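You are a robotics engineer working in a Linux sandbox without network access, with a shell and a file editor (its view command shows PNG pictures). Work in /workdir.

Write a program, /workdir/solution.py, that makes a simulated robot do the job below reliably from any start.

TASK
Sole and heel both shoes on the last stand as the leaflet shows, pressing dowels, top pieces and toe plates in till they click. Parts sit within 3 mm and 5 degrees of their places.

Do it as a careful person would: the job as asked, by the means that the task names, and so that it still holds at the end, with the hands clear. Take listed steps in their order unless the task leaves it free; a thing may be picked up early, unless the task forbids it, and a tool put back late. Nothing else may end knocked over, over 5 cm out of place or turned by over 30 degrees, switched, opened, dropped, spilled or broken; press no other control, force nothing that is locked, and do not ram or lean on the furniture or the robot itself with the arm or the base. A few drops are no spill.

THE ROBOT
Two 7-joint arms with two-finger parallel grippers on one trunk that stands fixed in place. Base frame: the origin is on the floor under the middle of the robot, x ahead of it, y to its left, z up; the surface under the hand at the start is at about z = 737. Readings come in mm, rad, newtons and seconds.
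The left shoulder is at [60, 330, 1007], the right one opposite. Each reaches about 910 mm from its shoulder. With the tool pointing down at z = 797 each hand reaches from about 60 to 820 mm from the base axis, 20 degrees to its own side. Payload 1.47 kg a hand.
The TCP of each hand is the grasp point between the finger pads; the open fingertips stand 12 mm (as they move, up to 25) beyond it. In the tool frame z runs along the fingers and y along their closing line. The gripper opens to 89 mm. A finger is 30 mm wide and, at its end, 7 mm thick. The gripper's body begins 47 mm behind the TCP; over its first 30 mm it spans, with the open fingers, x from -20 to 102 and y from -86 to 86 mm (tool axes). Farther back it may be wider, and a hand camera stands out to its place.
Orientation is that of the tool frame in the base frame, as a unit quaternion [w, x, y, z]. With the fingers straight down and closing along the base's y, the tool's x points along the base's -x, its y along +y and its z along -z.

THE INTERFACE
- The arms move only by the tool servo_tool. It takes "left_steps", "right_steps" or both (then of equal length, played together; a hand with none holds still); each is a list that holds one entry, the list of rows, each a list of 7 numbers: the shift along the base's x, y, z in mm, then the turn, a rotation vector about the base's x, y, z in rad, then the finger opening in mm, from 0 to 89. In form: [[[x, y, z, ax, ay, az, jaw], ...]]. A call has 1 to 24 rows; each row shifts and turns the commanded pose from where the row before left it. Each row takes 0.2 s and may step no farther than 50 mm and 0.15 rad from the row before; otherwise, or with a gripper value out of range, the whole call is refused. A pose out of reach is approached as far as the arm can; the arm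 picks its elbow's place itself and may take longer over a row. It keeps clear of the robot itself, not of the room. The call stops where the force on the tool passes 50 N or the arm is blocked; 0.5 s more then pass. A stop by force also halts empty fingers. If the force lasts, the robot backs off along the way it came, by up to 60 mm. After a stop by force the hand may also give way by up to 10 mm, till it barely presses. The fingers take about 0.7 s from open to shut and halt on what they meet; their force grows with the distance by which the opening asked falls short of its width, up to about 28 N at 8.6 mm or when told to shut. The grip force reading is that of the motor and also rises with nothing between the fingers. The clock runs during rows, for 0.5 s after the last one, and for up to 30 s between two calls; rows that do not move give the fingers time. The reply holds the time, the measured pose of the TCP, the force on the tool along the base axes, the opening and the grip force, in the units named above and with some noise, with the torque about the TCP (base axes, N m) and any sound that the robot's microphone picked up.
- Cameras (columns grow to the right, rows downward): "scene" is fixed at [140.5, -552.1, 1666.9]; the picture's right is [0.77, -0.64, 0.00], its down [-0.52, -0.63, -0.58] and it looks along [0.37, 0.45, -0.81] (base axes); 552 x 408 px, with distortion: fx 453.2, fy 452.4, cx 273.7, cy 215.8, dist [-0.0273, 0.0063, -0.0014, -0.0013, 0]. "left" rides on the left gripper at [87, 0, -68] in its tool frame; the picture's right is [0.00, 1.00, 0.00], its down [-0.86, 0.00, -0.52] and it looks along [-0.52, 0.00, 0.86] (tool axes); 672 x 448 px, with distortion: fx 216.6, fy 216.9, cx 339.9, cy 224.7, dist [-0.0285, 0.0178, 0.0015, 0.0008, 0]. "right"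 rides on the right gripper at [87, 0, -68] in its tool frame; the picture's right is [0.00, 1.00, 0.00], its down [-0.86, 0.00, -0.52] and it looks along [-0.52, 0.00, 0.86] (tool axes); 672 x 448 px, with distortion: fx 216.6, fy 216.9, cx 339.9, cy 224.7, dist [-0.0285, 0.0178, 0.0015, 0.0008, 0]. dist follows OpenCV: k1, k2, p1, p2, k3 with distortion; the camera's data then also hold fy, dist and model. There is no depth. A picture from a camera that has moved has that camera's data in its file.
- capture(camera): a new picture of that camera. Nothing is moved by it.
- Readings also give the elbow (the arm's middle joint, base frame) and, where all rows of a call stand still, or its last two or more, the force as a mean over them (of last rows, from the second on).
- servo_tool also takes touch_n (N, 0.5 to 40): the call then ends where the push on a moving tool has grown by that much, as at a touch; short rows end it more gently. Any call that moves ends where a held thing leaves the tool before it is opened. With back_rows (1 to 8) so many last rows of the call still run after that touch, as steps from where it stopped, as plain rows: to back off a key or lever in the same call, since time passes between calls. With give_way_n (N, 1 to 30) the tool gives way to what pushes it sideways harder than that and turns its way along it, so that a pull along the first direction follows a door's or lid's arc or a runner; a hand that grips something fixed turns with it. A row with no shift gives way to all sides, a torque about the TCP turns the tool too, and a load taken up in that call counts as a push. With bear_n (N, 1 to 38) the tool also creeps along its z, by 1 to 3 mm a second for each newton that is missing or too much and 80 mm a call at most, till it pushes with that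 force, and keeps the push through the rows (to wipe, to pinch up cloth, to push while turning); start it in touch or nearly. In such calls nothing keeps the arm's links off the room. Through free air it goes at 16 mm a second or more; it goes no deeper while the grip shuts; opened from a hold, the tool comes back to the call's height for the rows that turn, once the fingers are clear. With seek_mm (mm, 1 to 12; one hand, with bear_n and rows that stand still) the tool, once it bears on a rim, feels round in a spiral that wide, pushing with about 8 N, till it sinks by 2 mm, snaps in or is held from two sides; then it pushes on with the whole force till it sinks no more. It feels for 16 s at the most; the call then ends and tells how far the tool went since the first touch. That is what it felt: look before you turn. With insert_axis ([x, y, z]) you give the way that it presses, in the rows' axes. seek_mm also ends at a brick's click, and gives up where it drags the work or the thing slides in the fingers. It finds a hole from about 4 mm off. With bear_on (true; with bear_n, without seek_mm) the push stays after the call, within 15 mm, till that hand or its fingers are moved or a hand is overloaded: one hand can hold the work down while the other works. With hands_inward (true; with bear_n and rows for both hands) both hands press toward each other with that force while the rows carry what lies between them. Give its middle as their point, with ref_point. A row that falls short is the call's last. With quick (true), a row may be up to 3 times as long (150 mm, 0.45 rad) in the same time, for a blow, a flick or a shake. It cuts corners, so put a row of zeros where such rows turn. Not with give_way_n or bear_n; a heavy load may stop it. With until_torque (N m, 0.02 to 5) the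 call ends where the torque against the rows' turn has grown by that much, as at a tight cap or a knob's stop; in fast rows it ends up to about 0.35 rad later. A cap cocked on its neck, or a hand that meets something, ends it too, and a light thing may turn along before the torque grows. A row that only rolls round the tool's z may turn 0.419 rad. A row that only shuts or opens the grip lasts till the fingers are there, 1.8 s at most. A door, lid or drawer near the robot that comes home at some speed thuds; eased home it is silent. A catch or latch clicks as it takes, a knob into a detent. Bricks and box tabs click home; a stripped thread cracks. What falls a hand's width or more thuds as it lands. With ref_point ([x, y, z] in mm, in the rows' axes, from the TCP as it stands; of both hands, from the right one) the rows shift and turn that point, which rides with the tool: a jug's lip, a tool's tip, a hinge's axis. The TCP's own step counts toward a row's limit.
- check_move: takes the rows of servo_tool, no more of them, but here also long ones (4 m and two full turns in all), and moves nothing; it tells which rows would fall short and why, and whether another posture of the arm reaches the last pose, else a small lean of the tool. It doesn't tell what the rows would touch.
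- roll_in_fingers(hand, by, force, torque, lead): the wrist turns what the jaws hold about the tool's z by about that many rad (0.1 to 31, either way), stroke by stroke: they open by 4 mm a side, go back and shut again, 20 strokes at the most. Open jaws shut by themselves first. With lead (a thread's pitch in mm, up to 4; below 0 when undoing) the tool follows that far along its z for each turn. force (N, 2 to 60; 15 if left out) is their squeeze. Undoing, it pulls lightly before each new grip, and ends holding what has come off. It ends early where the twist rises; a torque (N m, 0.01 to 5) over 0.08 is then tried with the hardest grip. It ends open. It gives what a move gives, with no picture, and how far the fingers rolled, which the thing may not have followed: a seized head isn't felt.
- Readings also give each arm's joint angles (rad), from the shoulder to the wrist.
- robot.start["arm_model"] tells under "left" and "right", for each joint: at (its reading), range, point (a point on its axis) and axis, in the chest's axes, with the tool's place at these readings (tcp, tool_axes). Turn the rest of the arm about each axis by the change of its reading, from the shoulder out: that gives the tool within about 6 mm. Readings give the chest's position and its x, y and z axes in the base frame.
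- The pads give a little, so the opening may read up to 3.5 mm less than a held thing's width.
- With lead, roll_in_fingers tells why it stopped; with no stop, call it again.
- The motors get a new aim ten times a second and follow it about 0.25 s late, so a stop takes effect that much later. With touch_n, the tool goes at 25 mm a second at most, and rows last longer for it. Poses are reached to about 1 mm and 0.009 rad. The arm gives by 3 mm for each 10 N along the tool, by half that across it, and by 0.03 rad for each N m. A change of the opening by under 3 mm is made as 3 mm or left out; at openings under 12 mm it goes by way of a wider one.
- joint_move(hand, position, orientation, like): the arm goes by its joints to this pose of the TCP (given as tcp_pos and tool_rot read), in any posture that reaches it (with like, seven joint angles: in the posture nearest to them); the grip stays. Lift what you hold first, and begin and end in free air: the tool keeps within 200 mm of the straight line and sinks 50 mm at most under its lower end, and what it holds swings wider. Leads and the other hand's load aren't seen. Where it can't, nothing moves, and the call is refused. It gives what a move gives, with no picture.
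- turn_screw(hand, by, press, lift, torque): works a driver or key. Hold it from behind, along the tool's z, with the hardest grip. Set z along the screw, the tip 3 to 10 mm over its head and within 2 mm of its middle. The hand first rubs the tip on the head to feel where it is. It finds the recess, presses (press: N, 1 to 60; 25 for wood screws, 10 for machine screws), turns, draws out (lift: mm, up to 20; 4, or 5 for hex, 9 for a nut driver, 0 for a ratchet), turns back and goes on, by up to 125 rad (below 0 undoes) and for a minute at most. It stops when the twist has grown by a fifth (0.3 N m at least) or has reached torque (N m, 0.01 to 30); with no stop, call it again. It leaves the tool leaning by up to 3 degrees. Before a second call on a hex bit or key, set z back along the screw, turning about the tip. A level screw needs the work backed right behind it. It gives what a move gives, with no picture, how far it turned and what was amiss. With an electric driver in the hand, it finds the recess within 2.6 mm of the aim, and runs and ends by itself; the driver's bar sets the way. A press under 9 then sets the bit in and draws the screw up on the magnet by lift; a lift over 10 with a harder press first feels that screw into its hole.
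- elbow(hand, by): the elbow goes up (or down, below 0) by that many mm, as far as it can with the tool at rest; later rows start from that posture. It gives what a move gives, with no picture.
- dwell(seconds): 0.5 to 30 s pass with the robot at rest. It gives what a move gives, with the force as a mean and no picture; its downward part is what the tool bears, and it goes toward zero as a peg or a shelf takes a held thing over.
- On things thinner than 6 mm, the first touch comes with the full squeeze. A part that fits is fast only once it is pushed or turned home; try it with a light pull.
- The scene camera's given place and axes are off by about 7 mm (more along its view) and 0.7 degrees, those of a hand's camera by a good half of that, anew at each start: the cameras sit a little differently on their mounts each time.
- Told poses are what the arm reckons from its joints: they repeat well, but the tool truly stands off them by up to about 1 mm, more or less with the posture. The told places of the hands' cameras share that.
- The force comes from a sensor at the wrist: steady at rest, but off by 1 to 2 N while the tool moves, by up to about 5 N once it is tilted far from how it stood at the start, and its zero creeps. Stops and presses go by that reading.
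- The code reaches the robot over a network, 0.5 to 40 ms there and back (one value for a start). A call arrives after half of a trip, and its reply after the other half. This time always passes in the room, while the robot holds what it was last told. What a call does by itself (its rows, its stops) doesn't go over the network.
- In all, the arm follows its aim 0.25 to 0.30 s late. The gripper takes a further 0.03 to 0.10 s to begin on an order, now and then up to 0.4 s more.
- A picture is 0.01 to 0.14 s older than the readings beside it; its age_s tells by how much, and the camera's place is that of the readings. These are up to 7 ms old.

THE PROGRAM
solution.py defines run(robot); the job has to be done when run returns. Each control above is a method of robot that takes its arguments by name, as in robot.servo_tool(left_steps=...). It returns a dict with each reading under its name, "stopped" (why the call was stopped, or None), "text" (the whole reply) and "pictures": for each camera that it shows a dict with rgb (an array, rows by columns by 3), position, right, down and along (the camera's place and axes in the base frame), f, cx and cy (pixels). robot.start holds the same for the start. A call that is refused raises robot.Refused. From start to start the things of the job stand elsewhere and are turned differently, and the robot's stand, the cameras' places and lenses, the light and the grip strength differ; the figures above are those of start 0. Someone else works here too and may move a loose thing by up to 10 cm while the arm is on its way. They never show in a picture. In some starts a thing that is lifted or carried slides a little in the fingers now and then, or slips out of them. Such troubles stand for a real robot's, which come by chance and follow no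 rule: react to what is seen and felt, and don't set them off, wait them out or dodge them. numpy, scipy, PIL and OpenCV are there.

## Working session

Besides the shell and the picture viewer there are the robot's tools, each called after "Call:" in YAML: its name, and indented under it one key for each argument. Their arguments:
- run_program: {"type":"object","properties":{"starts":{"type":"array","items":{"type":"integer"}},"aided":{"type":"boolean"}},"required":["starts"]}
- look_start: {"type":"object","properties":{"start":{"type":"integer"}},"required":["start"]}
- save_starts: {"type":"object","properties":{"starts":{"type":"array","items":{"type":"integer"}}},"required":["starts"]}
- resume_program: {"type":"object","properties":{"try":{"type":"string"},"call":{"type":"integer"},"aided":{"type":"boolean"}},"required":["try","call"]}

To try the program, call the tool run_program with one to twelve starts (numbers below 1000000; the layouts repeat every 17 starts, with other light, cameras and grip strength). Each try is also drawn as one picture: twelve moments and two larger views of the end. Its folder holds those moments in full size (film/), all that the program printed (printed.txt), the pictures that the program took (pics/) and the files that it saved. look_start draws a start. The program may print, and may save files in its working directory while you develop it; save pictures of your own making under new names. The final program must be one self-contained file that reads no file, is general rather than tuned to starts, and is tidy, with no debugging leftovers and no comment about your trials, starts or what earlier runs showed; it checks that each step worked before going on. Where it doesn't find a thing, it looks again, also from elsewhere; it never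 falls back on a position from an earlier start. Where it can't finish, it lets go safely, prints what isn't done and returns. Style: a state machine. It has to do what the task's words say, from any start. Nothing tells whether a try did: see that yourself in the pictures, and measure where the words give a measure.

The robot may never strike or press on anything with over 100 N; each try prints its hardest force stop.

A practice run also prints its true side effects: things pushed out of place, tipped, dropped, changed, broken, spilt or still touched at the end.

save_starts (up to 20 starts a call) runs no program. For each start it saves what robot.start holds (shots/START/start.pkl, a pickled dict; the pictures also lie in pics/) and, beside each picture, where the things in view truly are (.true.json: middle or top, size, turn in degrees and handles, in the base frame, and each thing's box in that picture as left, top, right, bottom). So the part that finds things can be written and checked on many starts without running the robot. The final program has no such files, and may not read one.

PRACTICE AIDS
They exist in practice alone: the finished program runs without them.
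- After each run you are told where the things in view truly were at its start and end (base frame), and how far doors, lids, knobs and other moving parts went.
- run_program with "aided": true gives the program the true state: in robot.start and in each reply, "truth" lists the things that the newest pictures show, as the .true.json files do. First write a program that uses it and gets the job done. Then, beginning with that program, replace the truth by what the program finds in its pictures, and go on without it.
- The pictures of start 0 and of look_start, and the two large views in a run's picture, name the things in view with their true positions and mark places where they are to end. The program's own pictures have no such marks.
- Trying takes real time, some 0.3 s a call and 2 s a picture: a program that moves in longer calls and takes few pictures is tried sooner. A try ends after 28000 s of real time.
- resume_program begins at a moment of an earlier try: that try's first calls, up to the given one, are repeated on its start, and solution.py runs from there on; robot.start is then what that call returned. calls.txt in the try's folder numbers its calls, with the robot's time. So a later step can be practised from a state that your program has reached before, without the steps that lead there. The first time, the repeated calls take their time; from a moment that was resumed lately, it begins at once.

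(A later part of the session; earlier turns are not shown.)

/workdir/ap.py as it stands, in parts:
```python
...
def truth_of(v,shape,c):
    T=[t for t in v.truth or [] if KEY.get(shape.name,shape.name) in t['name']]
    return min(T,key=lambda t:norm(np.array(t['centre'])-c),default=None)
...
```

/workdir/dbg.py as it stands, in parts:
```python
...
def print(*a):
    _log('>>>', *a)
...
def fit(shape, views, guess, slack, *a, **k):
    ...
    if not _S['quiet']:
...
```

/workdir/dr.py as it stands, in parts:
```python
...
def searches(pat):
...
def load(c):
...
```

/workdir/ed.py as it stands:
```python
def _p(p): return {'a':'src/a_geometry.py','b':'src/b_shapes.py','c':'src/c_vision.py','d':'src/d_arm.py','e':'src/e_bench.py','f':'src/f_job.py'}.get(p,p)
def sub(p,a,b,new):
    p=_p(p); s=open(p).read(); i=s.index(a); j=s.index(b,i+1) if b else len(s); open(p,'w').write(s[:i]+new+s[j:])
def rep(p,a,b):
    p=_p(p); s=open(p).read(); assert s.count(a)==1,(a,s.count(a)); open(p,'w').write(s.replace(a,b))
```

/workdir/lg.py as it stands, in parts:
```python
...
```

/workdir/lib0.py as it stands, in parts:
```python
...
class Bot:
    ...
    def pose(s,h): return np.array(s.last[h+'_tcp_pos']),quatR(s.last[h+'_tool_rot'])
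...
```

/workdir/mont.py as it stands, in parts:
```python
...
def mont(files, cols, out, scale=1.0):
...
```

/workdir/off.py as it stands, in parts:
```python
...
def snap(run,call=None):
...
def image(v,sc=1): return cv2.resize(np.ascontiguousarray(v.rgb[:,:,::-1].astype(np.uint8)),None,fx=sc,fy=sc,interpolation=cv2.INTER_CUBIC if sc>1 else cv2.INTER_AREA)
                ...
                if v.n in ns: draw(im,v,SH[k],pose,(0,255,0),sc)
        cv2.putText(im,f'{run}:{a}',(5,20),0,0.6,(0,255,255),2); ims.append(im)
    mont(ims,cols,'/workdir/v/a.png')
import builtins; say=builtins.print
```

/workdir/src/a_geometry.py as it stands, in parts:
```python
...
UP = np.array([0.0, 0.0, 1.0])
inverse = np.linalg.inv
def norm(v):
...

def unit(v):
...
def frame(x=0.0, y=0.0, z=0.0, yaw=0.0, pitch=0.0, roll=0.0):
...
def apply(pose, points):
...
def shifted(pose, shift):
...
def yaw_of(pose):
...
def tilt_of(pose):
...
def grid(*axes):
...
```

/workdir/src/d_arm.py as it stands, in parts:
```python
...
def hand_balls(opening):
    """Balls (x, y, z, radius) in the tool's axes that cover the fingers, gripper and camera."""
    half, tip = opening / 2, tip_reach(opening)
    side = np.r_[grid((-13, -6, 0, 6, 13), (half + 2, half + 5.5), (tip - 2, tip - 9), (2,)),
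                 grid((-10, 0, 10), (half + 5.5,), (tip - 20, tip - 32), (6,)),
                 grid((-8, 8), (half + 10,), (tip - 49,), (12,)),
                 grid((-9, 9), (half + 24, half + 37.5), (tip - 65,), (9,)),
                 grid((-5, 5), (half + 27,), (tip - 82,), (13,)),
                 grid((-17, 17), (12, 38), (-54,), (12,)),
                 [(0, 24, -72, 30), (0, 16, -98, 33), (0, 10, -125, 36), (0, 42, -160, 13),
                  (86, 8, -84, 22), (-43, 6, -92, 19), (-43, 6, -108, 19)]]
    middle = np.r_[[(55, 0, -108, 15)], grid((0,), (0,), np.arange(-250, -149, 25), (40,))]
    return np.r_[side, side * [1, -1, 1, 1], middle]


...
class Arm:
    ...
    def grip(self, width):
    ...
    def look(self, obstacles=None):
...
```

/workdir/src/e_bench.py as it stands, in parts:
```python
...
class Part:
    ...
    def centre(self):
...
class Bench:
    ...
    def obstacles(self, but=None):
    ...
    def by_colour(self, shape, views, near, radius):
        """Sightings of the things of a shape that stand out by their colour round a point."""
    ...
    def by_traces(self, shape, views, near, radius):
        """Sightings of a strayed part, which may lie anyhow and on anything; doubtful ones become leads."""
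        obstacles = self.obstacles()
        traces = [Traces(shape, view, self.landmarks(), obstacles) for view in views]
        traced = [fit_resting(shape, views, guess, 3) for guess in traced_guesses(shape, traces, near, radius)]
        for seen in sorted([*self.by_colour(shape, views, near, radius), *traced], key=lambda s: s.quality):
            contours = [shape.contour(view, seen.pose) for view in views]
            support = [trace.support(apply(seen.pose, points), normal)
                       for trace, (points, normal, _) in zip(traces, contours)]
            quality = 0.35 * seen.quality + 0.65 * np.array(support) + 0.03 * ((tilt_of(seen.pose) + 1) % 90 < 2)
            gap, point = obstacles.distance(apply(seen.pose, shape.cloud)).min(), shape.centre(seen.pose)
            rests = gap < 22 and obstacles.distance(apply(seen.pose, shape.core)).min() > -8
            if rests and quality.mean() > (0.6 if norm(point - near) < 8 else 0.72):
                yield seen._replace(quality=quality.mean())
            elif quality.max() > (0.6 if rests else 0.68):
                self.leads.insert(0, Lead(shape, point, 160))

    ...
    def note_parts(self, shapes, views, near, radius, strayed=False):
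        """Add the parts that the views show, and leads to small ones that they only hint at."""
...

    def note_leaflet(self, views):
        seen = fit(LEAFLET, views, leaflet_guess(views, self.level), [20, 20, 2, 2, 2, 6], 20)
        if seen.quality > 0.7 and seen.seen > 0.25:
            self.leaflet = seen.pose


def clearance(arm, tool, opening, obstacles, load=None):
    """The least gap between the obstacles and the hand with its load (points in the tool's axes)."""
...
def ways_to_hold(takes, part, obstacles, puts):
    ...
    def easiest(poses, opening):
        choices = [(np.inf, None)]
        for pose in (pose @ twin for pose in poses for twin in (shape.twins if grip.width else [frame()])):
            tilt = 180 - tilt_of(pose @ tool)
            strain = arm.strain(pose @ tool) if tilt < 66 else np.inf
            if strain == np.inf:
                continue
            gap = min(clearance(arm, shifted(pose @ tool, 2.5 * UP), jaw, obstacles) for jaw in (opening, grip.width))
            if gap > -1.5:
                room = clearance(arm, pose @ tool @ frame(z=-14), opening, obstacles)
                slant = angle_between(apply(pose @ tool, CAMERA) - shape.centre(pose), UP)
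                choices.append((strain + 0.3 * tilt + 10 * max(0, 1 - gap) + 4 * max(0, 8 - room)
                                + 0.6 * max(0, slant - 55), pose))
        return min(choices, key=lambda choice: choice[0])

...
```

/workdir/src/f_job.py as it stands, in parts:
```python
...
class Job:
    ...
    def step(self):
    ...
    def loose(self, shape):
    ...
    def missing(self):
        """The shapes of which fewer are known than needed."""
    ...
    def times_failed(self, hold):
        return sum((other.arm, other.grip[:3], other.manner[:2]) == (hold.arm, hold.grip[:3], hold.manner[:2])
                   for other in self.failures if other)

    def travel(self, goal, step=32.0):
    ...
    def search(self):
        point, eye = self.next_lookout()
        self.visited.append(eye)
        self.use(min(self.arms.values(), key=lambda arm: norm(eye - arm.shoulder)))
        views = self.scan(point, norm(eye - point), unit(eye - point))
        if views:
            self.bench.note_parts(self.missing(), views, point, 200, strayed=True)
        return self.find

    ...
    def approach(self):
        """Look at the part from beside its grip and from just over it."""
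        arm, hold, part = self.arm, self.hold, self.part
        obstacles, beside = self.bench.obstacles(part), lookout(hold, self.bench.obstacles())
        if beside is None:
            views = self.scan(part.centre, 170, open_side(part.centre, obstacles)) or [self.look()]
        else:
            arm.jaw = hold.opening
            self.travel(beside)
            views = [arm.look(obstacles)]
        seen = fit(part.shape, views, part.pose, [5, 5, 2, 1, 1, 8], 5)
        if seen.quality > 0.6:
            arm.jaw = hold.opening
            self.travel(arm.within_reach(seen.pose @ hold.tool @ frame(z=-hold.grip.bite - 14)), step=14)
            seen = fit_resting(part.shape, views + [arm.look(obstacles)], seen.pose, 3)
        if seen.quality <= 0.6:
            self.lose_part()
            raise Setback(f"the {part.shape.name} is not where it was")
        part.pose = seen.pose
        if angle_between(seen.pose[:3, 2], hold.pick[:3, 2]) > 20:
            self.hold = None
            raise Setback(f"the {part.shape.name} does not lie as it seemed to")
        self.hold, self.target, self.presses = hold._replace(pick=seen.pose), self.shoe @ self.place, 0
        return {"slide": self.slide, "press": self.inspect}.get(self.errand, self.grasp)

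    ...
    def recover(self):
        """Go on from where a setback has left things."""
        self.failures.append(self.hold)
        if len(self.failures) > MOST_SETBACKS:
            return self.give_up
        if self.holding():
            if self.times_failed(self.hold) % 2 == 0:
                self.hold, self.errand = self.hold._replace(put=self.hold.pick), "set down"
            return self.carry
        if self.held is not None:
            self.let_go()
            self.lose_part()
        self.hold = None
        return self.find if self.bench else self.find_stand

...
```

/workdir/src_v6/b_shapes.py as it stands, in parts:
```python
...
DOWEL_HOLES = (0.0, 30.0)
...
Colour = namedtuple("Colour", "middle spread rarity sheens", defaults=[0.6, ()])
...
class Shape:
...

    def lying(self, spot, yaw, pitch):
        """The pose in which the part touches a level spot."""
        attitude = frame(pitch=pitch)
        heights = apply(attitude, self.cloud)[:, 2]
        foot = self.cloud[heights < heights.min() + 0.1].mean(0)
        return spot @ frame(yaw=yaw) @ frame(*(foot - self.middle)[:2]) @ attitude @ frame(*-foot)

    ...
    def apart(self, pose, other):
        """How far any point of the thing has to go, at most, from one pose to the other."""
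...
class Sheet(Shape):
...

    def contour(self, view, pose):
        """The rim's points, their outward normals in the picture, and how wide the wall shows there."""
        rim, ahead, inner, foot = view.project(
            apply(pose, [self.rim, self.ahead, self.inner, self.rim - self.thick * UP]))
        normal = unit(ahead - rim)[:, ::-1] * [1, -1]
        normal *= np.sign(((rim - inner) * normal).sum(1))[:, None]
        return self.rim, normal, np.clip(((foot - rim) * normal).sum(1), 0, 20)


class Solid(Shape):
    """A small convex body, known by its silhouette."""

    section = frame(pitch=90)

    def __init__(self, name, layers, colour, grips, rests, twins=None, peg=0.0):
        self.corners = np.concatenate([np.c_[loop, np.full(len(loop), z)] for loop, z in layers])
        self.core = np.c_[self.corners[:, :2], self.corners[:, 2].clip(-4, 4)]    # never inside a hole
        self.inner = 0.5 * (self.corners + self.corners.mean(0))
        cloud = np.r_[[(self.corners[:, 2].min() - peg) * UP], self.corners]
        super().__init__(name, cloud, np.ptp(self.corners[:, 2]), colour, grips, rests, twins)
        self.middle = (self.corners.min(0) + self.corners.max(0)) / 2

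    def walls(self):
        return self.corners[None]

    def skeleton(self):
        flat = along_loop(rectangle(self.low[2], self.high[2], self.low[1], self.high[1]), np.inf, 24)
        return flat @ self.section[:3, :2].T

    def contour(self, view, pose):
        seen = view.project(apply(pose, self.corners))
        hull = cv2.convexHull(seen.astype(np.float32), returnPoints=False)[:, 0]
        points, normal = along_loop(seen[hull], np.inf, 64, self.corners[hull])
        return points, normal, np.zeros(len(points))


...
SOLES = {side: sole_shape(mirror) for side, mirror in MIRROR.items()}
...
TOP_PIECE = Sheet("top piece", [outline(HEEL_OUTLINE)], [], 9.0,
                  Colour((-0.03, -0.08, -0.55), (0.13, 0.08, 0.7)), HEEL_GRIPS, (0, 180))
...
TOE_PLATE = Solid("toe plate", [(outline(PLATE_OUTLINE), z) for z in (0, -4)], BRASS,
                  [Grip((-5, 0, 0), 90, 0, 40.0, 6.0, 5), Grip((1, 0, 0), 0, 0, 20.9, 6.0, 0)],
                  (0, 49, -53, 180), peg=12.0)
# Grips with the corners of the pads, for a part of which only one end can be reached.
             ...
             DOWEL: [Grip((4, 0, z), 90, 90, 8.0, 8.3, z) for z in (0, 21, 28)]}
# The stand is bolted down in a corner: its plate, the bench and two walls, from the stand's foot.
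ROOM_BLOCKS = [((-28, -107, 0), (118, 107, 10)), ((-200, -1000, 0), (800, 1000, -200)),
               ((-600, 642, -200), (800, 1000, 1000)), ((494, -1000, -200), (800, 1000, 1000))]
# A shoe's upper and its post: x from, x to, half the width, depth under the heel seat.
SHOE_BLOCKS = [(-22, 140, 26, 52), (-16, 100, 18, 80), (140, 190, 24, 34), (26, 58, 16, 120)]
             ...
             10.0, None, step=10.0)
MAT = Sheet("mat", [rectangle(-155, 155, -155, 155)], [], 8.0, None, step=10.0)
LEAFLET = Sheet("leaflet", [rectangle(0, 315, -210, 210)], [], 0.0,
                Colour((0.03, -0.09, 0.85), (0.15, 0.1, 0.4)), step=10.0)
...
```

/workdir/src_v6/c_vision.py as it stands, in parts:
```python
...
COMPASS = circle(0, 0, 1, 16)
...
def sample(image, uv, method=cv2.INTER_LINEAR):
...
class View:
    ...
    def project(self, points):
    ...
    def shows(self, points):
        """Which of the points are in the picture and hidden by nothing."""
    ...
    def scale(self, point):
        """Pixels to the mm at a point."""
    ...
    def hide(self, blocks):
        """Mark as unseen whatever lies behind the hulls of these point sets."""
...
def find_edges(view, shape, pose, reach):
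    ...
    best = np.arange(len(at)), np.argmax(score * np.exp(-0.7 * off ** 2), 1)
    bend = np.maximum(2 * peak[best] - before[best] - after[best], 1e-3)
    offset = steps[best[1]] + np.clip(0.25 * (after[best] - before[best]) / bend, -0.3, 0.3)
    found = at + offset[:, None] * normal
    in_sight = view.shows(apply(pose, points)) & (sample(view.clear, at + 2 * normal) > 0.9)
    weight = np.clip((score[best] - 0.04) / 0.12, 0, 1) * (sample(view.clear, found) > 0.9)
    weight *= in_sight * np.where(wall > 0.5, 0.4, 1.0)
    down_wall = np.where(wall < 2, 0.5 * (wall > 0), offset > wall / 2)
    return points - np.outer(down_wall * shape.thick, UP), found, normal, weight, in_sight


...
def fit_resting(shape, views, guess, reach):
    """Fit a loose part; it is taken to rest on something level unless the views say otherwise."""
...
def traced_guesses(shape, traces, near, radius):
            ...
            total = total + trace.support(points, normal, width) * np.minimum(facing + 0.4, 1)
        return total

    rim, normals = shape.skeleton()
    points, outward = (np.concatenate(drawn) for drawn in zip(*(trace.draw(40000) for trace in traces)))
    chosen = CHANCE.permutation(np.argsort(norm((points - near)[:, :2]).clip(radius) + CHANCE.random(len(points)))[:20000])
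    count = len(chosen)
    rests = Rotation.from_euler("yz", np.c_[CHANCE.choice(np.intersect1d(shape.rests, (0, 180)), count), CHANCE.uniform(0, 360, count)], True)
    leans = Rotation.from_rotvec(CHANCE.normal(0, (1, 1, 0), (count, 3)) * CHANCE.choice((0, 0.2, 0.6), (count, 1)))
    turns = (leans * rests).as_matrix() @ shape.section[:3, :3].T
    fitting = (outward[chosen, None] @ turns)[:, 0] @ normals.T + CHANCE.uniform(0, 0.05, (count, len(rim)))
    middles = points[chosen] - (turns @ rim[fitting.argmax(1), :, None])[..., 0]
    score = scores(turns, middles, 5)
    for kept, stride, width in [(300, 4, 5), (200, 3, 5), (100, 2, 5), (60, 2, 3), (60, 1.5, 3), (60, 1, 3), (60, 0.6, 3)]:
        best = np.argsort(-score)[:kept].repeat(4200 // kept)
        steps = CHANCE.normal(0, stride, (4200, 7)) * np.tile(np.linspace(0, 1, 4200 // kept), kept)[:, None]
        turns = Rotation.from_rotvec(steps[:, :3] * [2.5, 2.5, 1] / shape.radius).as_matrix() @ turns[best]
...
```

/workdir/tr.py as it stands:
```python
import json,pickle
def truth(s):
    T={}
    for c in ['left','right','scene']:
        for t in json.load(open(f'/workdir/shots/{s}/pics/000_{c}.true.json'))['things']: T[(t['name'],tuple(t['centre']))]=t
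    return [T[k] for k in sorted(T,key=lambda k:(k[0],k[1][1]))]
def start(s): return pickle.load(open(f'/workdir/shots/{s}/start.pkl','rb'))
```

```bash
cd /workdir && cat dr.py; cat > e3.py <<'E'
from ed import *
rep('d','''    side = np.r_[grid((-13, -6, 0, 6, 13), (half + 2, half + 5.5), (tip - 2, tip - 9), (2,)),
''','''    side = np.r_[grid((-15, 15), (half, half + 7), (tip,), (0,)),
                 grid((-13, -6, 0, 6, 13), (half + 2, half + 5.5), (tip - 2, tip - 9), (2,)),
''')
rep('e','''            gap = min(clearance(arm, shifted(pose @ tool, 2.5 * UP), jaw, obstacles) for jaw in (opening, grip.width))
''','''            gap = min(clearance(arm, shifted(pose @ tool, 2.5 * UP), jaw, obstacles) for jaw in (opening, grip.width))
''')
rep('e','''strain + 0.3 * tilt + 10 * max(0, 1 - gap) + 4''','''strain + 0.3 * tilt + max(0, 10 - 10 * gap, 25 - 120 * gap) + 4''')
sub('b','''    def contour(self, view, pose):
        """The rim's''','''class Solid''','''    def wall(self, view, pose):
        """The way from the face that a view shows to the other."""
        return -self.thick * UP * np.sign(apply(inverse(pose), view.pose[:3, 3])[2])

    def contour(self, view, pose):
        """The rim's points, their outward normals in the picture, and how wide the wall shows there."""
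        wall = self.wall(view, pose)
        points = np.array([self.rim, self.ahead, self.inner, self.rim + wall]) - wall.clip(0)
        rim, ahead, inner, foot = view.project(apply(pose, points))
        normal = unit(ahead - rim)[:, ::-1] * [1, -1]
        normal *= np.sign(((rim - inner) * normal).sum(1))[:, None]
        return points[0], normal, np.clip(((foot - rim) * normal).sum(1), 0, 20)


''')
s=open('src/b_shapes.py').read(); i=s.index('    def wall(self'); j=s.index('    def contour',i); w=s[i:j]; s=s[:i]+s[j:]
s=s.replace('    def lying(self',w+'    def lying(self'); open('src/b_shapes.py','w').write(s)
rep('c','''points - np.outer(down_wall * shape.thick, UP), found''','''points + np.outer(down_wall, shape.wall(view, pose)), found''')
rep('b','''[], 8.0, None, step=10.0)''','''[], 8.0,
            Colour((-0.3, 0.01, -0.2), (0.13, 0.08, 0.9)), step=10.0)''')
rep('e','''    def note_leaflet(''','''    def follow_mats(self, views):
        """Where a mat has been nudged, its parts have gone with it."""
        for view in views:
            view.obstacles = None
        for side, mat in self.mats.items():
            top = mat @ frame(z=MAT.thick)
            still, seen = (fit(MAT, views, top, [far, far, 0.3, 0.1, 0.1, far / 4], far) for far in (1, 25))
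            if seen.seen > 0.25 and seen.quality > max(0.5, still.quality + 0.15):
                for part in self.loose:
                    if abs(apply(inverse(mat), part.centre) / (155, 155, 60)).max() < 1:
                        part.pose = seen.pose @ inverse(top) @ part.pose
                self.mats[side] = frame(*seen.pose[:2, 3], self.level, yaw_of(seen.pose))
                print("mat moved", (seen.pose - top)[:3, 3], round(still.quality, 2), round(seen.quality, 2))  # DEBUG

    def note_leaflet(''')
rep('f','''            self.bench.note_parts(self.missing()''','''            self.bench.follow_mats(views)
            self.bench.note_parts(self.missing()''')
E
python3 e3.py
```

```text
# list of searches after drops: (run, step, call, shape name, views, found)
from off import *
import re
def searches(pat):
    out=[]
    for d in sorted(glob.glob(f'/workdir/runs/{pat}_start*'),key=lambda d:int(d.split('start')[1])):
        run=d.split('/')[-1].replace('_start','/'); st=None; nth={}
        for l in open(d+'/log.txt'):
            m=re.match(r'== (\w+) \[(\d+)\] (.*) (left|right) call (\d+)',l)
            if m: st=m.groups()
            if l.startswith('>>> DROP') or 'left the tool; the' in l and l.startswith('>>>'): nth[st[1]]=0
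            m=re.match(r'  locate (.*) v\[(\d+), (\d+)\] \S+ ?(.*)',l)
            if m and st[0]=='search' and m[1]==st[2]:
                k=nth.get(st[1],100); nth[st[1]]=k+1
                out.append(dict(run=run,step=int(st[1]),call=int(st[4]),name=m[1],views=(int(m[2]),int(m[3])),found=m[4],nth=k))
    return out
def load(c):
    job=snap(c['run'],c['call']); point,eye=job.next_lookout(); return job,[view(c['run'],n) for n in c['views']],point
if __name__=='__main__':
    S=searches(sys.argv[1]); print(len(S))
    from collections import Counter
    print(Counter((c['run'],c['step'],c['name']) for c in S).most_common(40))
```

```bash
cd /workdir && cat > t57.py <<'E'
from dr import *
from ap import truth_of
import off
from multiprocessing import Pool
def one(c):
    try: job,V,near=load(c)
    except Exception as e: return []
    b=job.bench; sh=job.step.shape; o=[]; ST['quiet']=1
    off.print=lambda *a: o.append(f"{c['run']} {c['views']} "+' '.join(map(str,a)))
    b.follow_mats(V)
    if sh is TOE_PLATE: return o
    ob=b.obstacles()
    for v in V:
        v.obstacles=ob
        if b.leaflet is not None: v.hide([apply(b.leaflet,LEAFLET.cloud)])
    F=[]
    for s in sorted(b.by_colour(sh,V,near,200),key=lambda s:-s.quality):
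        p=sh.centre(s.pose)
        if s.quality<0.75 or s.seen<0.4 or any(norm(p-q.centre)<5 for q in b.loose+b.fitted if q.shape is sh) or any(norm(p-q)<20 for q in F): continue
        F.append(p); ts=[t for t in (truth_of(v,sh,p) for v in V) if t]; true=any(norm(p-t['centre'])<6 for t in ts)
        P=[np.array(x.split(),float) for x in re.findall(r'\[([^]]*)\]',c['found'])]
        got=any(norm(s.pose[:3,3]-x)<10 for x in P)
        if not(true and got): o.append(f"{c['run']} {c['views']} {sh.name} q{s.quality:.2f} s{s.seen:.2f} {apply(inverse(b.stand),p).round()} t{tilt_of(s.pose):.0f} {'TRUE' if true else 'false'} {'got' if got else ''}")
    return o
with Pool(2) as P:
    for o in P.imap(one,searches('038')):
        for l in o: say(l)
E
time OMP_NUM_THREADS=1 python3 t57.py | sed -E 's/ +/ /g; s/\[ /[/g; s/038\///' | head -90
```

```text
0 (17, 18) shank q0.75 s0.61 [-17. -157. 33.] t17 false 
0 (25, 26) shank q0.80 s1.00 [82. -122. -122.] t0 false got
0 (30, 31) shank q0.81 s1.00 [80. -122. -112.] t0 false 
0 (39, 40) shank q0.96 s0.68 [73. -122. -123.] t0 TRUE 
0 (76, 77) dowel q1.10 s1.00 [123. 145. -110.] t90 false got
0 (83, 84) dowel q1.09 s1.00 [122. 144. -109.] t90 false got
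0 (108, 109) dowel q0.82 s0.59 [56. 249. -110.] t90 false got
0 (118, 119) dowel q0.83 s0.53 [56. 249. -110.] t90 false got
0 (124, 125) dowel q0.98 s0.53 [57. 252. -110.] t90 false got
0 (132, 133) sole q0.78 s0.46 [371. 80. -128.] t7 false 
0 (134, 135) sole q0.84 s0.46 [371. 80. -128.] t5 false 
0 (146, 147) sole q0.77 s0.52 [371. 80. -129.] t5 false 
2 (59, 60) dowel q0.93 s0.60 [122. 466. -96.] t0 false got
2 (63, 64) dowel q0.84 s0.48 [4. -206. -107.] t90 false 
2 (80, 81) dowel q0.82 s0.81 [8. 40. 3.] t90 false 
2 (80, 81) dowel q0.82 s0.83 [13. 9. 9.] t91 false 
2 (80, 81) dowel q0.78 s0.49 [157. 11. 5.] t90 false 
2 (86, 87) dowel q0.78 s0.51 [188. -330. -105.] t90 false 
2 (99, 100) dowel q0.84 s0.92 [-27. -173. -119.] t90 TRUE 
2 (123, 124) dowel q0.88 s0.50 [52. 29. -97.] t90 false 
3 (81, 82) dowel q0.80 s1.00 [-11. -129. -113.] t105 TRUE 
3 (102, 103) dowel q0.99 s1.00 [163. 62. 18.] t90 false got
3 (105, 106) dowel q1.00 s1.00 [163. 62. 19.] t90 false got
3 (112, 113) sole q0.95 s0.91 [102. 59. 5.] t0 false 
3 (120, 121) mat moved [1.24 -2.61 0.07] 0.65 0.82
3 (164, 165) mat moved [0.74 -2.27 0.19] 0.52 0.71
3 (180, 181) top piece q0.90 s1.00 [32. 372. -102.] t0 false 
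3 (182, 183) top piece q0.89 s1.00 [31. 372. -102.] t0 false got
5 (25, 26) mat moved [-2.47 -1.85 0.05] 0.55 0.7
5 (49, 50) mat moved [-1.87 14.03 0.17] 0.29 0.57
5 (63, 64) mat moved [-0.73 10.49 0.09] 0.39 0.71
5 (63, 64) dowel q0.98 s0.61 [245. 452. -96.] t0 false 
5 (65, 66) mat moved [-2.03 12.47 0.02] 0.43 0.62
5 (65, 66) dowel q0.95 s0.68 [244. 452. -95.] t0 false 
5 (67, 68) mat moved [-0.9 12.09 0.28] 0.38 0.66
5 (69, 70) mat moved [-1.85 9.13 0.1 ] 0.5 0.68
5 (69, 70) dowel q0.84 s0.64 [244. 452. -96.] t0 false 
5 (71, 72) mat moved [-0.47 11.34 -0.04] 0.54 0.76
5 (71, 72) dowel q0.93 s0.62 [245. 453. -96.] t0 false 
5 (71, 72) dowel q0.83 s0.45 [200. 461. -97.] t0 false 
5 (79, 80) mat moved [-0.89 12.1 0.17] 0.1 0.58
5 (88, 89) mat moved [-1.36 10.47 0.14] 0.49 0.81
5 (88, 89) dowel q1.01 s0.62 [244. 452. -96.] t0 false 
5 (88, 89) dowel q0.98 s0.62 [200. 460. -96.] t0 false 
5 (90, 91) mat moved [-0.88 10.2 0.1 ] 0.38 0.72
5 (90, 91) dowel q0.96 s0.62 [245. 452. -95.] t0 false got
5 (90, 91) dowel q0.91 s0.64 [200. 460. -95.] t0 false 
5 (94, 95) mat moved [-0.68 12.75 0.06] 0.35 0.81
5 (102, 103) dowel q0.83 s1.00 [7. 81. -108.] t90 false got
5 (105, 106) dowel q0.81 s1.00 [7. 82. -108.] t90 false got
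5 (110, 111) dowel q0.93 s1.00 [7. 81. -109.] t90 false got
5 (128, 129) mat moved [-1.95 12.73 0.02] 0.2 0.51
5 (184, 185) mat moved [-0.61 11.65 0.37] 0.53 0.83
7 (53, 54) dowel q0.78 s1.00 [46. -241. -95.] t0 TRUE 
7 (69, 70) dowel q0.94 s0.57 [49. 94. -110.] t90 false 
7 (71, 72) dowel q1.00 s1.00 [48. 93. -108.] t90 false got
7 (88, 89) dowel q1.00 s1.00 [50. 97. -108.] t90 false got
7 (108, 109) sole q0.98 s0.88 [103. 61. 6.] t0 false 
7 (161, 162) mat moved [-1.52 -2.57 -0. ] 0.56 0.73
9 (78, 79) dowel q1.07 s0.95 [197. 303. -110.] t90 false got
9 (94, 95) sole q0.93 s0.86 [103. 60. 5.] t0 false 
9 (162, 163) top piece q0.91 s1.00 [18. 75. 30.] t8 false 
9 (166, 167) top piece q0.76 s0.53 [97. 52. -116.] t3 false 
9 (186, 187) top piece q0.80 s1.00 [-17. -351. -103.] t3 TRUE 
9 (188, 189) top piece q0.87 s1.00 [-16. -352. -102.] t14 TRUE 
9 (200, 201) top piece q0.80 s1.00 [22. -60. 31.] t2 false 
9 (206, 207) top piece q0.89 s0.73 [22. -60. 31.] t1 false 
12 (67, 68) dowel q1.08 s1.00 [167. 359. -110.] t90 false got
12 (74, 75) dowel q0.83 s0.55 [23. -155. -120.] t90 TRUE 
12 (78, 79) dowel q0.88 s0.50 [165. 351. -105.] t90 false 
12 (82, 83) dowel q0.94 s0.62 [24. -157. -121.] t90 TRUE 
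12 (86, 87) dowel q0.86 s0.50 [164. 351. -104.] t90 false 
12 (90, 91) dowel q0.87 s0.82 [22. -155. -121.] t90 TRUE 
12 (216, 217) top piece q0.94 s1.00 [-22. 338. -111.] t0 false got
14 (35, 36) cork filler q0.76 s1.00 [-13. 178. -103.] t2 false 
14 (37, 38) cork filler q0.78 s1.00 [-11. 178. -101.] t0 false 
14 (47, 48) cork filler q0.78 s0.82 [119. -377. -104.] t8 TRUE 
14 (49, 50) mat moved [-3.72 -6.69 0.13] 0.49 0.67
14 (51, 52) cork filler q0.92 s0.56 [118. -379. -106.] t5 TRUE 
14 (79, 80) dowel q1.03 s0.76 [74. 300. -95.] t0 false got
14 (136, 137) dark lift q0.76 s0.47 [23. -67. 3.] t10 false 
14 (199, 200) mat moved [-3.14 -3.58 0.06] 0.45 0.73
real	1m58.035s
user	3m50.080s
sys	0m2.433s
```

```bash
cd /workdir && for a in "7 13" "14 14" "14 16" "9 19" "2 6"; do set -- $a; echo "-- $a"; ./lg.py 038/$1 "== \w+ \[$2\]" "== \w+ \[$(($2+1))\]" 120 | grep "DROP\|locate\|TRUTH .\|Setb" | head -7; done
```

```text
-- 7 13
>>> DROP [15. -59. 46.]
>>> Setback: dropped
locate pale lift v[148 149] 4.4s
TRUTH [158. -86. 49.] t180
locate pale lift v[150 151] 5.6s
TRUTH [158. -86. 49.] t180
locate pale lift v[152 153] 4.7s
-- 14 14
locate dark lift v[181 182] 3.3s
TRUTH [410. 134. 754.] t90
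locate dark lift v[183 184] 3.3s
TRUTH [410. 134. 754.] t90
locate dark lift v[185 186] 4.4s
TRUTH [410. 134. 754.] t90
locate dark lift v[187 188] 3.4s
-- 14 16
locate dark lift v[203 204] 2.0s
TRUTH [495. -11. 875.] t0 [410. 134. 754.] t90
locate dark lift v[205 206] 1.9s
TRUTH [495. -11. 875.] t0 [410. 134. 754.] t90
locate dark lift v[207 208] 2.2s
TRUTH [495. -11. 875.] t0 [410. 134. 754.] t90
locate dark lift v[209 210] 1.8s
-- 9 19
locate toe plate v[227 228] 4.2s [442.39 151.25 742.02] yaw 27.0 tilt 180.0
TRUTH [443. 152. 750.] t180
locate toe plate v[231 232] 4.4s
TRUTH [641. 103. 897.] t90
locate toe plate v[233 234] 1.9s
TRUTH [641. 103. 897.] t90
locate toe plate v[235 236] 3.9s
-- 2 6
locate dowel v[93 94] 19.4s
locate dowel v[95 96] 16.8s
locate dowel v[97 98] 23.4s
locate dowel v[99 100] 10.8s
locate dowel v[101 102] 19.0s
locate dowel v[103 104] 9.1s
locate dowel v[105 106] 10.3s
```

```bash
cd /workdir && cat > cp.py <<'E'
# cp.py cols half scale run:n@x,y,z ... crops round a base-frame point
from off import *
cols,half,sc=int(sys.argv[1]),int(sys.argv[2]),float(sys.argv[3]); ims=[]
for a in sys.argv[4:]:
    if '@' in a: a,p=a.split('@'); p=np.array(eval(p),float)
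    if ':' in a: run,a=a.split(':')
    v=view(run,a); c=v.project(p); im=cv2.getRectSubPix(image(v),(2*half,2*half),tuple(map(float,c))); im=cv2.resize(im,None,fx=sc,fy=sc,interpolation=cv2.INTER_CUBIC)
    cv2.putText(im,f'{run}:{a}',(3,14),0,0.45,(0,255,255),1); ims.append(im)
mont(ims,cols,'/workdir/v/a.png')
E
python3 cp.py 4 60 2 038/14:181@410,134,754 182 183 184 038/9:231@641,103,897 232 233 234; ./lg.py 038/7 "== \w+ \[13\]" "locate" 140 | tail -9
```

```text
#770 t1795 r 21 [-7.24 355.14 -72.95] j89 -> [361.5 -84.9 955.0] F [0.3 -0.3 0.4] o 88.8 g 0.1 E2/9/301
#772 t1798 r 15 [-22.03 19.86 -1.42] j89 -> [338.7 -65.8 953.6] F [0.8 -0.3 0.3] o 88.8 g 0.1 E17/85/287
#773 t1799 r elbow {'hand': 'right' 'by': 21.61132149344712} -> [338.7 -65.6 953.7] F [0.6 -0.2 0.2] o 88.8 g 0.0 E10/52/287
#774 t1800 r elbow {'hand': 'right' 'by': 13.746539939133527} -> [338.7 -65.6 953.8] F [0.6 -0.2 0.2] o 88.8 g 0.0 E10/52/287
#775 t1801 r elbow {'hand': 'right' 'by': 13.732882252779063} -> [338.7 -65.6 953.8] F [0.6 -0.3 0.2] o 88.8 g 0.0 E10/52/287
#776 t1802 r 4 [-4.41 3.97 -0.28] j89 -> [334.8 -61.6 953.1] F [0.7 -0.4 0.1] o 88.8 g 0.0 E13/66/287
#777 t1803 r elbow {'hand': 'right' 'by': 16.656182340344003} -> [334.8 -61.6 953.0] F [0.6 -0.4 0.3] o 88.8 g 0.1 E10/51/286
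#778 t1804 r elbow {'hand': 'right' 'by': 13.869918106085152} -> [334.9 -61.6 953.1] F [0.5 -0.4 0.2] o 88.8 g 0.0 E10/51/287
#779 t1805 r elbow {'hand': 'right' 'by': 13.88082993022249} -> [334.9 -61.6 953.1] F [0.6 -0.4 0.2] o 88.8 g 0.1 E10/51/287
```

View /workdir/v/a.png

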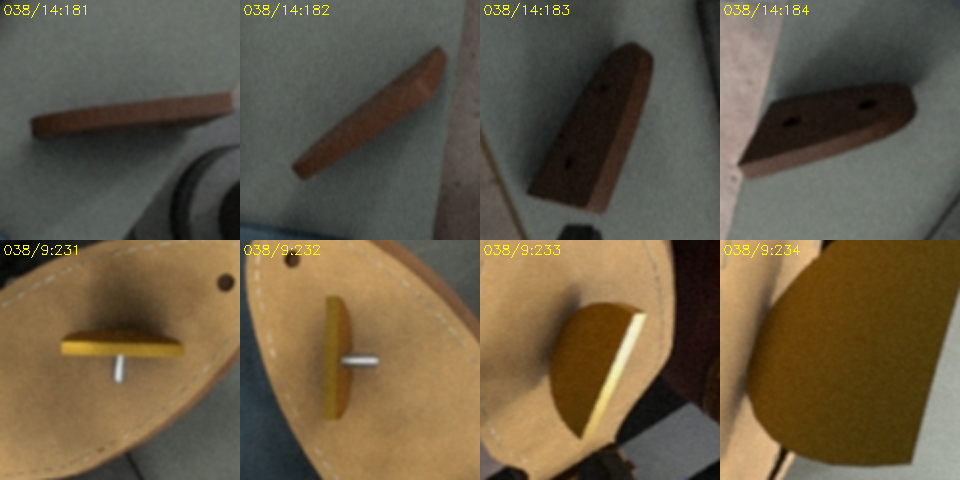

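```bash
cd /workdir && cat > e4.py <<'E'
from ed import *
rep('b','(0, 49, -53, 180), peg','(0, 49, -53, 90, -90, 180), peg')
rep('c','CHANCE.choice((0, 0.2, 0.6), (count, 1))','CHANCE.choice((0, 0, 0.2, 0.5, 1.2), (count, 1))')
rep('e','''            if seen.seen > 0.25 and seen.quality > max(0.5, still.quality + 0.15):''','''            if seen.seen > 0.25 and seen.quality > max(0.5, still.quality + 0.2) and MAT.apart(seen.pose, top) > 5:''')
rep('e','''            if rests and quality.mean() > (0.6 if norm(point - near) < 8 else 0.72):
                yield seen._replace(quality=quality.mean())
''','''            expected = norm(point - near) < 8 or norm(point - near) < 22 and point[2] > self.stand[2, 3]
            plain = seen.seen > 0.55 and seen.quality > (0.8 if expected else 0.92) and shape not in SOLES.values()
            if rests and (plain or quality.mean() > (0.6 if expected else 0.72)):
                yield seen._replace(quality=quality.mean())
''')
rep('f','''        return sum((other.arm, other.grip[:3], other.manner[:2]) == (hold.arm, hold.grip[:3], hold.manner[:2])
                   for other in self.failures if other)
''','''        """How often this hold has failed in this step; another by the same grip counts as half."""
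        return sum(1 if (other.arm, other.manner[:2]) == (hold.arm, hold.manner[:2]) else 0.5
                   for other in self.failures if other and other.grip[:3] == hold.grip[:3])
''')
rep('f','''            if self.times_failed(self.hold) % 2 == 0:''','''            if sum(other is self.hold for other in self.failures) > 1:''')
rep('f','''            seen = fit_resting(part.shape, views + [arm.look(obstacles)], seen.pose, 3)
''','''            closer = fit_resting(part.shape, views + [arm.look(obstacles)], seen.pose, 3)
            seen = seen if seen.quality > 0.8 and 0.4 < closer.quality < seen.quality - 0.17 else closer
''')
rep('b','''((-200, -1000, 0), (800, 1000, -200)),
''','''((-200, -1000, 0), (800, 1000, -200)),
               ((-80, -578, 0), (500, -1000, 30)),
''')
E
python3 e4.py; python3 - <<'E'
import json,glob,numpy as np
from off import *
for n in range(0,17,2):
    T={}
    for f in glob.glob(f'shots/{n}/pics/*.true.json'):
        j=json.load(open(f)); j=j if isinstance(j,list) else j.get('things',j)
        for t in j: T[t['name']]=t
    if n==0: say(list(T))
E
python3 off.py 2 0.8 038/3:220 231
```

```text
['steel shank', 'cork filler', 'leather sole', 'dark heel lift', 'pale heel lift', 'heel dowel', 'rubber top piece', 'toe plate']
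```

View /workdir/v/a.png

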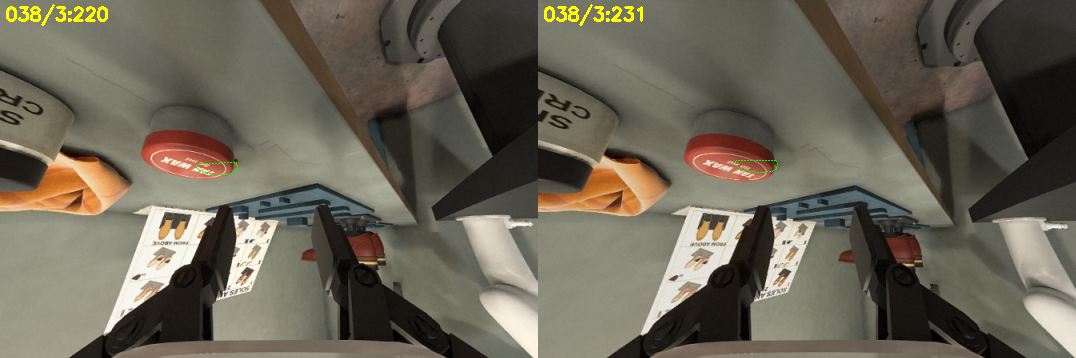

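```bash
cd /workdir && cat > t58.py <<'E'
from off import *
ims=[]
for d in sorted(glob.glob('runs/034_*'))[:8]:
    run=d[5:]; S=pickle.load(open(d+'/snaps.pkl','rb')); c=[k for k in sorted(S) if k>70][0]; b=snap(run,c).bench
    x,y=np.mgrid[500:-200:-2.5,-350:-1000:-2.5]; P=apply(b.stand,np.dstack([x,y,0*x-124.5+10]))
    v=max((view(run,n) for n in range(1,16)),key=lambda v:sample(v.clear,v.project(P)).mean()+0.001*v.pose[2,3]-0.001*v.pose[1,3])
    im=cv2.remap(image(v),v.project(P).astype(np.float32),None,1)
    for k in (-500,-600,-700,-800): cv2.line(im,(int((-350-k)/2.5),0),(int((-350-k)/2.5),280),(0,255,0),1)
    for k in (0,200,400): cv2.line(im,(0,int((500-k)/2.5)),(260,int((500-k)/2.5)),(0,255,0),1)
    ims.append(im)
mont(ims,4,'v/a.png')
E
python3 t58.py
```

```text
(no output)
```

View /workdir/v/a.png

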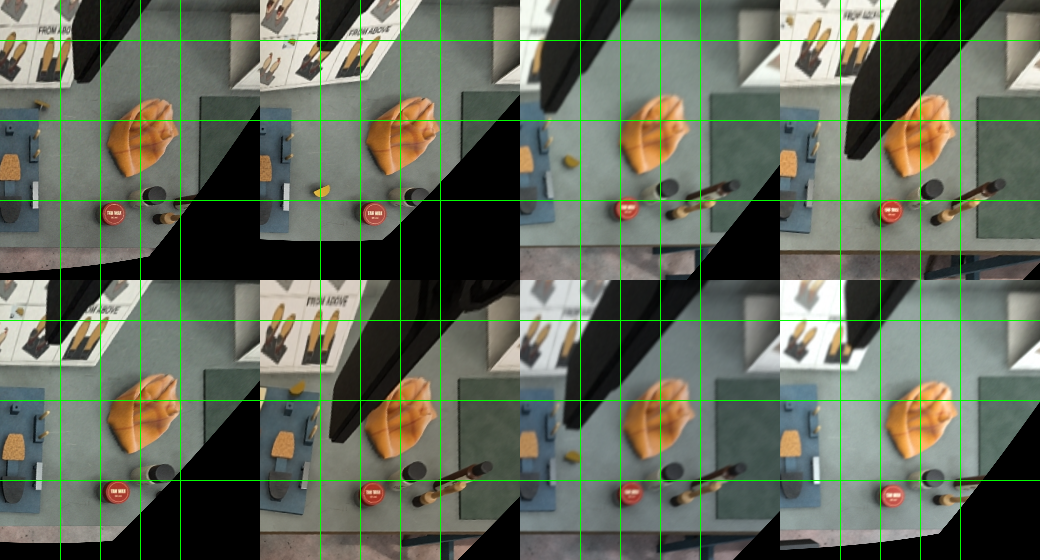

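```bash
cd /workdir && cat > e5.py <<'E'
from ed import *
sub('b','# The stand is bolted down','# A shoe\'s upper','''# The stand is bolted down in a corner.  From its foot: its plate, the bench, two walls, and the
# end of the bench where the polish is kept.
ROOM_BLOCKS = [((-28, -107, 0), (118, 107, 10)), ((-200, -1000, 0), (800, 1000, -200)),
               ((-600, 642, -200), (800, 1000, 1000)), ((494, -1000, -200), (800, 1000, 1000)),
               ((-70, -596, 0), (280, -1000, 32)), ((-90, -660, 0), (50, -1000, 130))]
''')
E
python3 e5.py; cat > t59.py <<'E'
from dr import *
S=searches('038'); ST['quiet']=1
for a in sys.argv[1:]:
    r,n=a.split(':'); c=[c for c in S if c['run']=='038/'+r and c['views'][0]==int(n)][0]
    job,V,near=load(c); b=job.bench; k=len(b.loose); L=len(b.leads); b.follow_mats(V); b.note_parts([job.step.shape],V,near,200,True)
    say(a,'new',[(p.centre.round(),round(tilt_of(p.pose)),np.round(p.q,2)) for p in b.loose[k:]],'leads',[l.point.round() for l in b.leads[:len(b.leads)-L]][:3])
E
python3 t59.py 14:181 14:183 14:185 9:231 9:233 5:63 9:162 9:200 14:47 14:51 2:99 | grep -v locate; grep "== plan \[\(19\|7\|1\)\]" runs/038_start{14,5,7,0,2}/log.txt | awk '{print $1,$3,$(NF-2)}' | awk '!s[$1$2]++'
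```

```text
14:181 new [] leads []
14:183 new [] leads []
14:185 new [] leads []
9:231 new [(array([645., 109., 898.]), 90, array([0.98, 1.  ]))] leads [array([644., 108., 881.]), array([644., 108., 754.]), array([644., 108., 754.])]
9:233 new [] leads [array([644., 108., 881.]), array([644., 108., 754.])]
>>> mat moved [-0.73 10.49  0.09] 0.39 0.71
5:63 new [(array([701., 434., 759.]), 0, array([0.68, 0.61]))] leads [array([701., 434., 759.]), array([700., 440., 751.]), array([700., 438., 758.])]
9:162 new [(array([497., 124., 896.]), 8, array([0.69, 1.  ]))] leads []
9:200 new [(array([491., -10., 897.]), 180, array([0.68, 1.  ]))] leads []
14:47 new [] leads []
14:51 new [] leads []
2:99 new [] leads [array([ 372., -217.,  747.]), array([ 376., -220.,  748.]), array([ 377., -220.,  752.])]
runs/038_start14/log.txt:== [1] 90
runs/038_start14/log.txt:== [7] 431
runs/038_start14/log.txt:== [19] 1332
runs/038_start5/log.txt:== [1] 84
runs/038_start5/log.txt:== [7] 474
runs/038_start5/log.txt:== [19] 1518
runs/038_start7/log.txt:== [1] 77
runs/038_start7/log.txt:== [7] 381
runs/038_start7/log.txt:== [19] 1063
runs/038_start0/log.txt:== [1] 100
runs/038_start0/log.txt:== [7] 478
runs/038_start0/log.txt:== [19] 850
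runs/038_start2/log.txt:== [1] 82
runs/038_start2/log.txt:== [7] 509
runs/038_start2/log.txt:== [19] 1108
```

```bash
cd /workdir && cat > t60.py <<'E'
from off import *
for d in sorted(glob.glob('runs/03[5678]_*')):
    o=[]
    for f in sorted(glob.glob(d+'/view_*.pkl')):
        D=pickle.load(open(f,'rb'))
        for t in D.get('truth') or []:
            if 'top' in t['name'] and t['tilt']>60 and norm(np.array(t['centre'])-D['picture']['position'])<260: o.append((int(f[-7:-4]),t['centre'],t['tilt']))
    if o: say(d,o[:5],len(o))
E
python3 t60.py | cut -c1-300; ./ds.py 036 300 -a | grep "top piece" | cut -c1-200;  ./ds.py 038 300 -a | grep " top piece" | cut -c1-200
```

```text
  18 top piece R #812 D[-18 -308 48]
  18 top piece L #1074 D[13 97 48]
  16 top piece L #922 D[48 356 48] S2 FALSE [31 372 -102] t0/0 err [-65 742 -0]
  17 top piece R #1002 D[13 -99 48] S F[24 -132 -112] t0/4 err [0 -0 -3]
  17 top piece L #978 D[77 358 19]
  16 top piece L #776 D[15 61 48] S10 !notin !notin GIVEUP
  17 top piece R #905 S3 FALSE [-7 235 -115] t180/0 err [55 583 -14] via-set S2 FALSE [159 -59 24] t0/0 err [197 278 125] D[14 -60 48] S5 GIVEUP
  16 top piece L #1163 D[23 327 48] S FALSE [-22 338 -111] t0/0 err [57 737 -9] !nothome
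  17 top piece R #1285 D[2 -155 48] S F[-6 -177 -108] t0/15 !notround
```

```bash
cd /workdir && ./lg.py 038/9 "== \w+ \[17\]" "DROP" 150 | grep "locate\|fit\|== " | cut -c1-120 | head -24
```

```text
== find [17] top piece right call 905 real 3313
== search [17] top piece right call 905 real 3313
locate top piece v[186 187] 13.2s
== find [17] top piece right call 910 real 3335
== search [17] top piece right call 910 real 3335
locate top piece v[188 189] 16.0s
== find [17] top piece right call 918 real 3360
== search [17] top piece right call 918 real 3361
locate top piece v[190 191] 19.7s [474.18 277.34 746.35] yaw 39.9 tilt 180.0
== find [17] top piece right call 932 real 3399
== plan [17] top piece right call 932 real 3399
== approach [17] top piece right call 932 real 3508
fit top piece v[192] q0.74 s0.76 [470.55 275.05 746.84] yaw 33.0 tilt 179.5 d [-2.67 -3.65 0.6] [0.18 -0.44 -6.84]
fit top piece v[192 193] q0.67 s0.76 [470.46 274.77 745.59] yaw 33.5 tilt 177.6 d [-0.2 0. -1.44] [-2.32 -0.57 0.47]
fit top piece v[192 193] q0.67 s0.76 [470.3 274.9 745.12] yaw 33.3 tilt 180.0 d [-0.04 -0.09 -0.39] [-0.01 0. -0.25]
== grasp [17] top piece right call 937 real 3527
== carry [17] top piece right call 941 real 3533
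== set_down [17] top piece right call 941 real 3533
== start_afresh [17] top piece right call 950 real 3555
== recover [17] top piece right call 950 real 3555
== find [17] top piece right call 950 real 3555
== search [17] top piece right call 950 real 3555
locate top piece v[194 195] 6.2s
== find [17] top piece right call 963 real 3575
```

```bash
cd /workdir && python3 cp.py 4 65 2 038/9:190@470,275,746 191 192 193 200@491,-10,897 201 162@497,124,896 163; python3 - <<'E'
import cv2,numpy as np
im=cv2.imread('/workdir/v/a.png'); cv2.imwrite('/workdir/v/a.png',(255*(im/255.)**0.55).astype(np.uint8))
E
```

```text
(no output)
```

View /workdir/v/a.png

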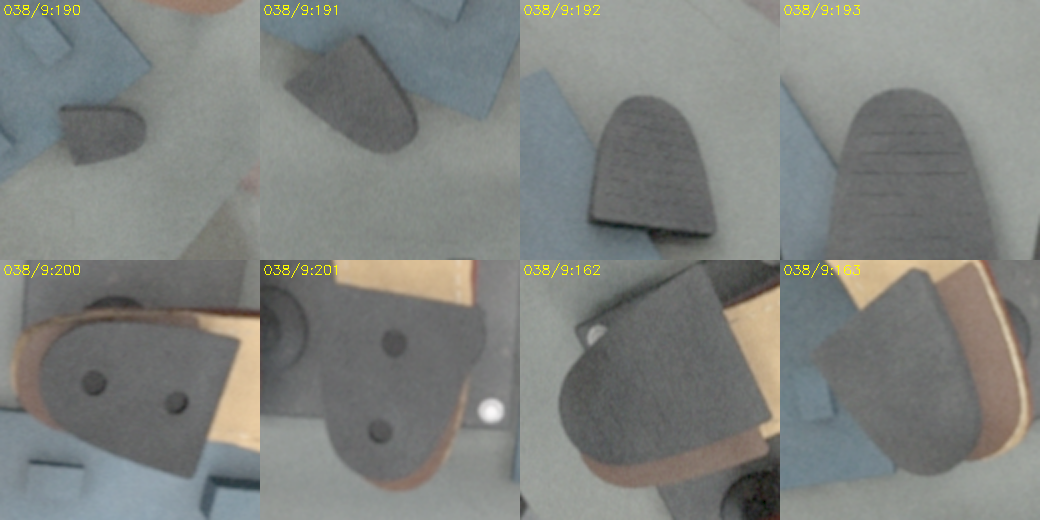

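```bash
cd /workdir && cat > t61.py <<'E'
from off import *
def depth(view,up):
    o=[]
    for x in DOWEL_HOLES:
        C=grid(x+np.arange(-3,3.1),np.arange(-3,3.1),(0,))[:,None]
        i,r=(sample(view.tone,view.project(apply(up,C+np.c_[R*COMPASS,np.zeros(16)])))[...,2] for R in (2,7))
        o.append((np.percentile(r,25,1)-i.mean(1)).max() if view.shows(apply(up,C[:,0])).all() else np.nan)
    return np.array(o)
A=[]
for d in sorted(glob.glob('runs/03[48]_*')):
    F={}
    for k,ns,pose in pickle.load(open(d+'/fits.pkl','rb')):
        if k=='TOP_PIECE':
            for n in ns: F[n]=pose
    for n,pose in F.items():
        v=view(d[5:],n); v.obstacles=None; up=pose if tilt_of(pose)<90 else pose@TOP_PIECE.overturn; x=depth(v,up); A.append(x)
        if np.nan_to_num(x).max()>0.06: say(d[5:],n,x,round(v.scale(up[:3,3]),1))
say(len(A),np.nanpercentile(A,(50,90,99)))
E
python3 t61.py 2>/dev/null
```

```text
034_start18 14 [0.07 0.03] 0.7
034_start22 82 [ 0.08 -0.03] 1.6
034_start22 83 [ 0.15 -0.11] 1.9
034_start22 84 [ 0.1  -0.06] 1.6
034_start22 86 [ 0.07 -0.01] 1.5
034_start24 78 [ 0.07 -0.01] 1.6
034_start30 7 [0.06 0.02] 0.6
034_start30 8 [ 0.06 -0.01] 0.7
034_start30 76 [ 0.1  -0.01] 1.6
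034_start30 78 [ 0.09 -0.04] 1.5
034_start31 82 [ 0.08 -0.02] 1.7
034_start31 85 [0.06 0.02] 1.6
038_start0 177 [ 0.12 -0.02] 1.7
038_start12 8 [0.07 0.01] 0.7
038_start12 230 [ 0.06 -0.  ] 1.7
038_start12 234 [0.16 0.  ] 1.7
038_start2 221 [ 0.09 -0.02] 1.6
038_start3 179 [-0.02  0.06] 1.6
038_start3 190 [0.06 0.01] 1.7
038_start9 196 [1.28 1.35] 1.3
038_start9 197 [1.82 1.61] 1.5
038_start9 198 [0.51 0.42] 1.6
038_start9 199 [0.75 0.84] 1.7
223 [0.01 0.05 0.8 ]
```

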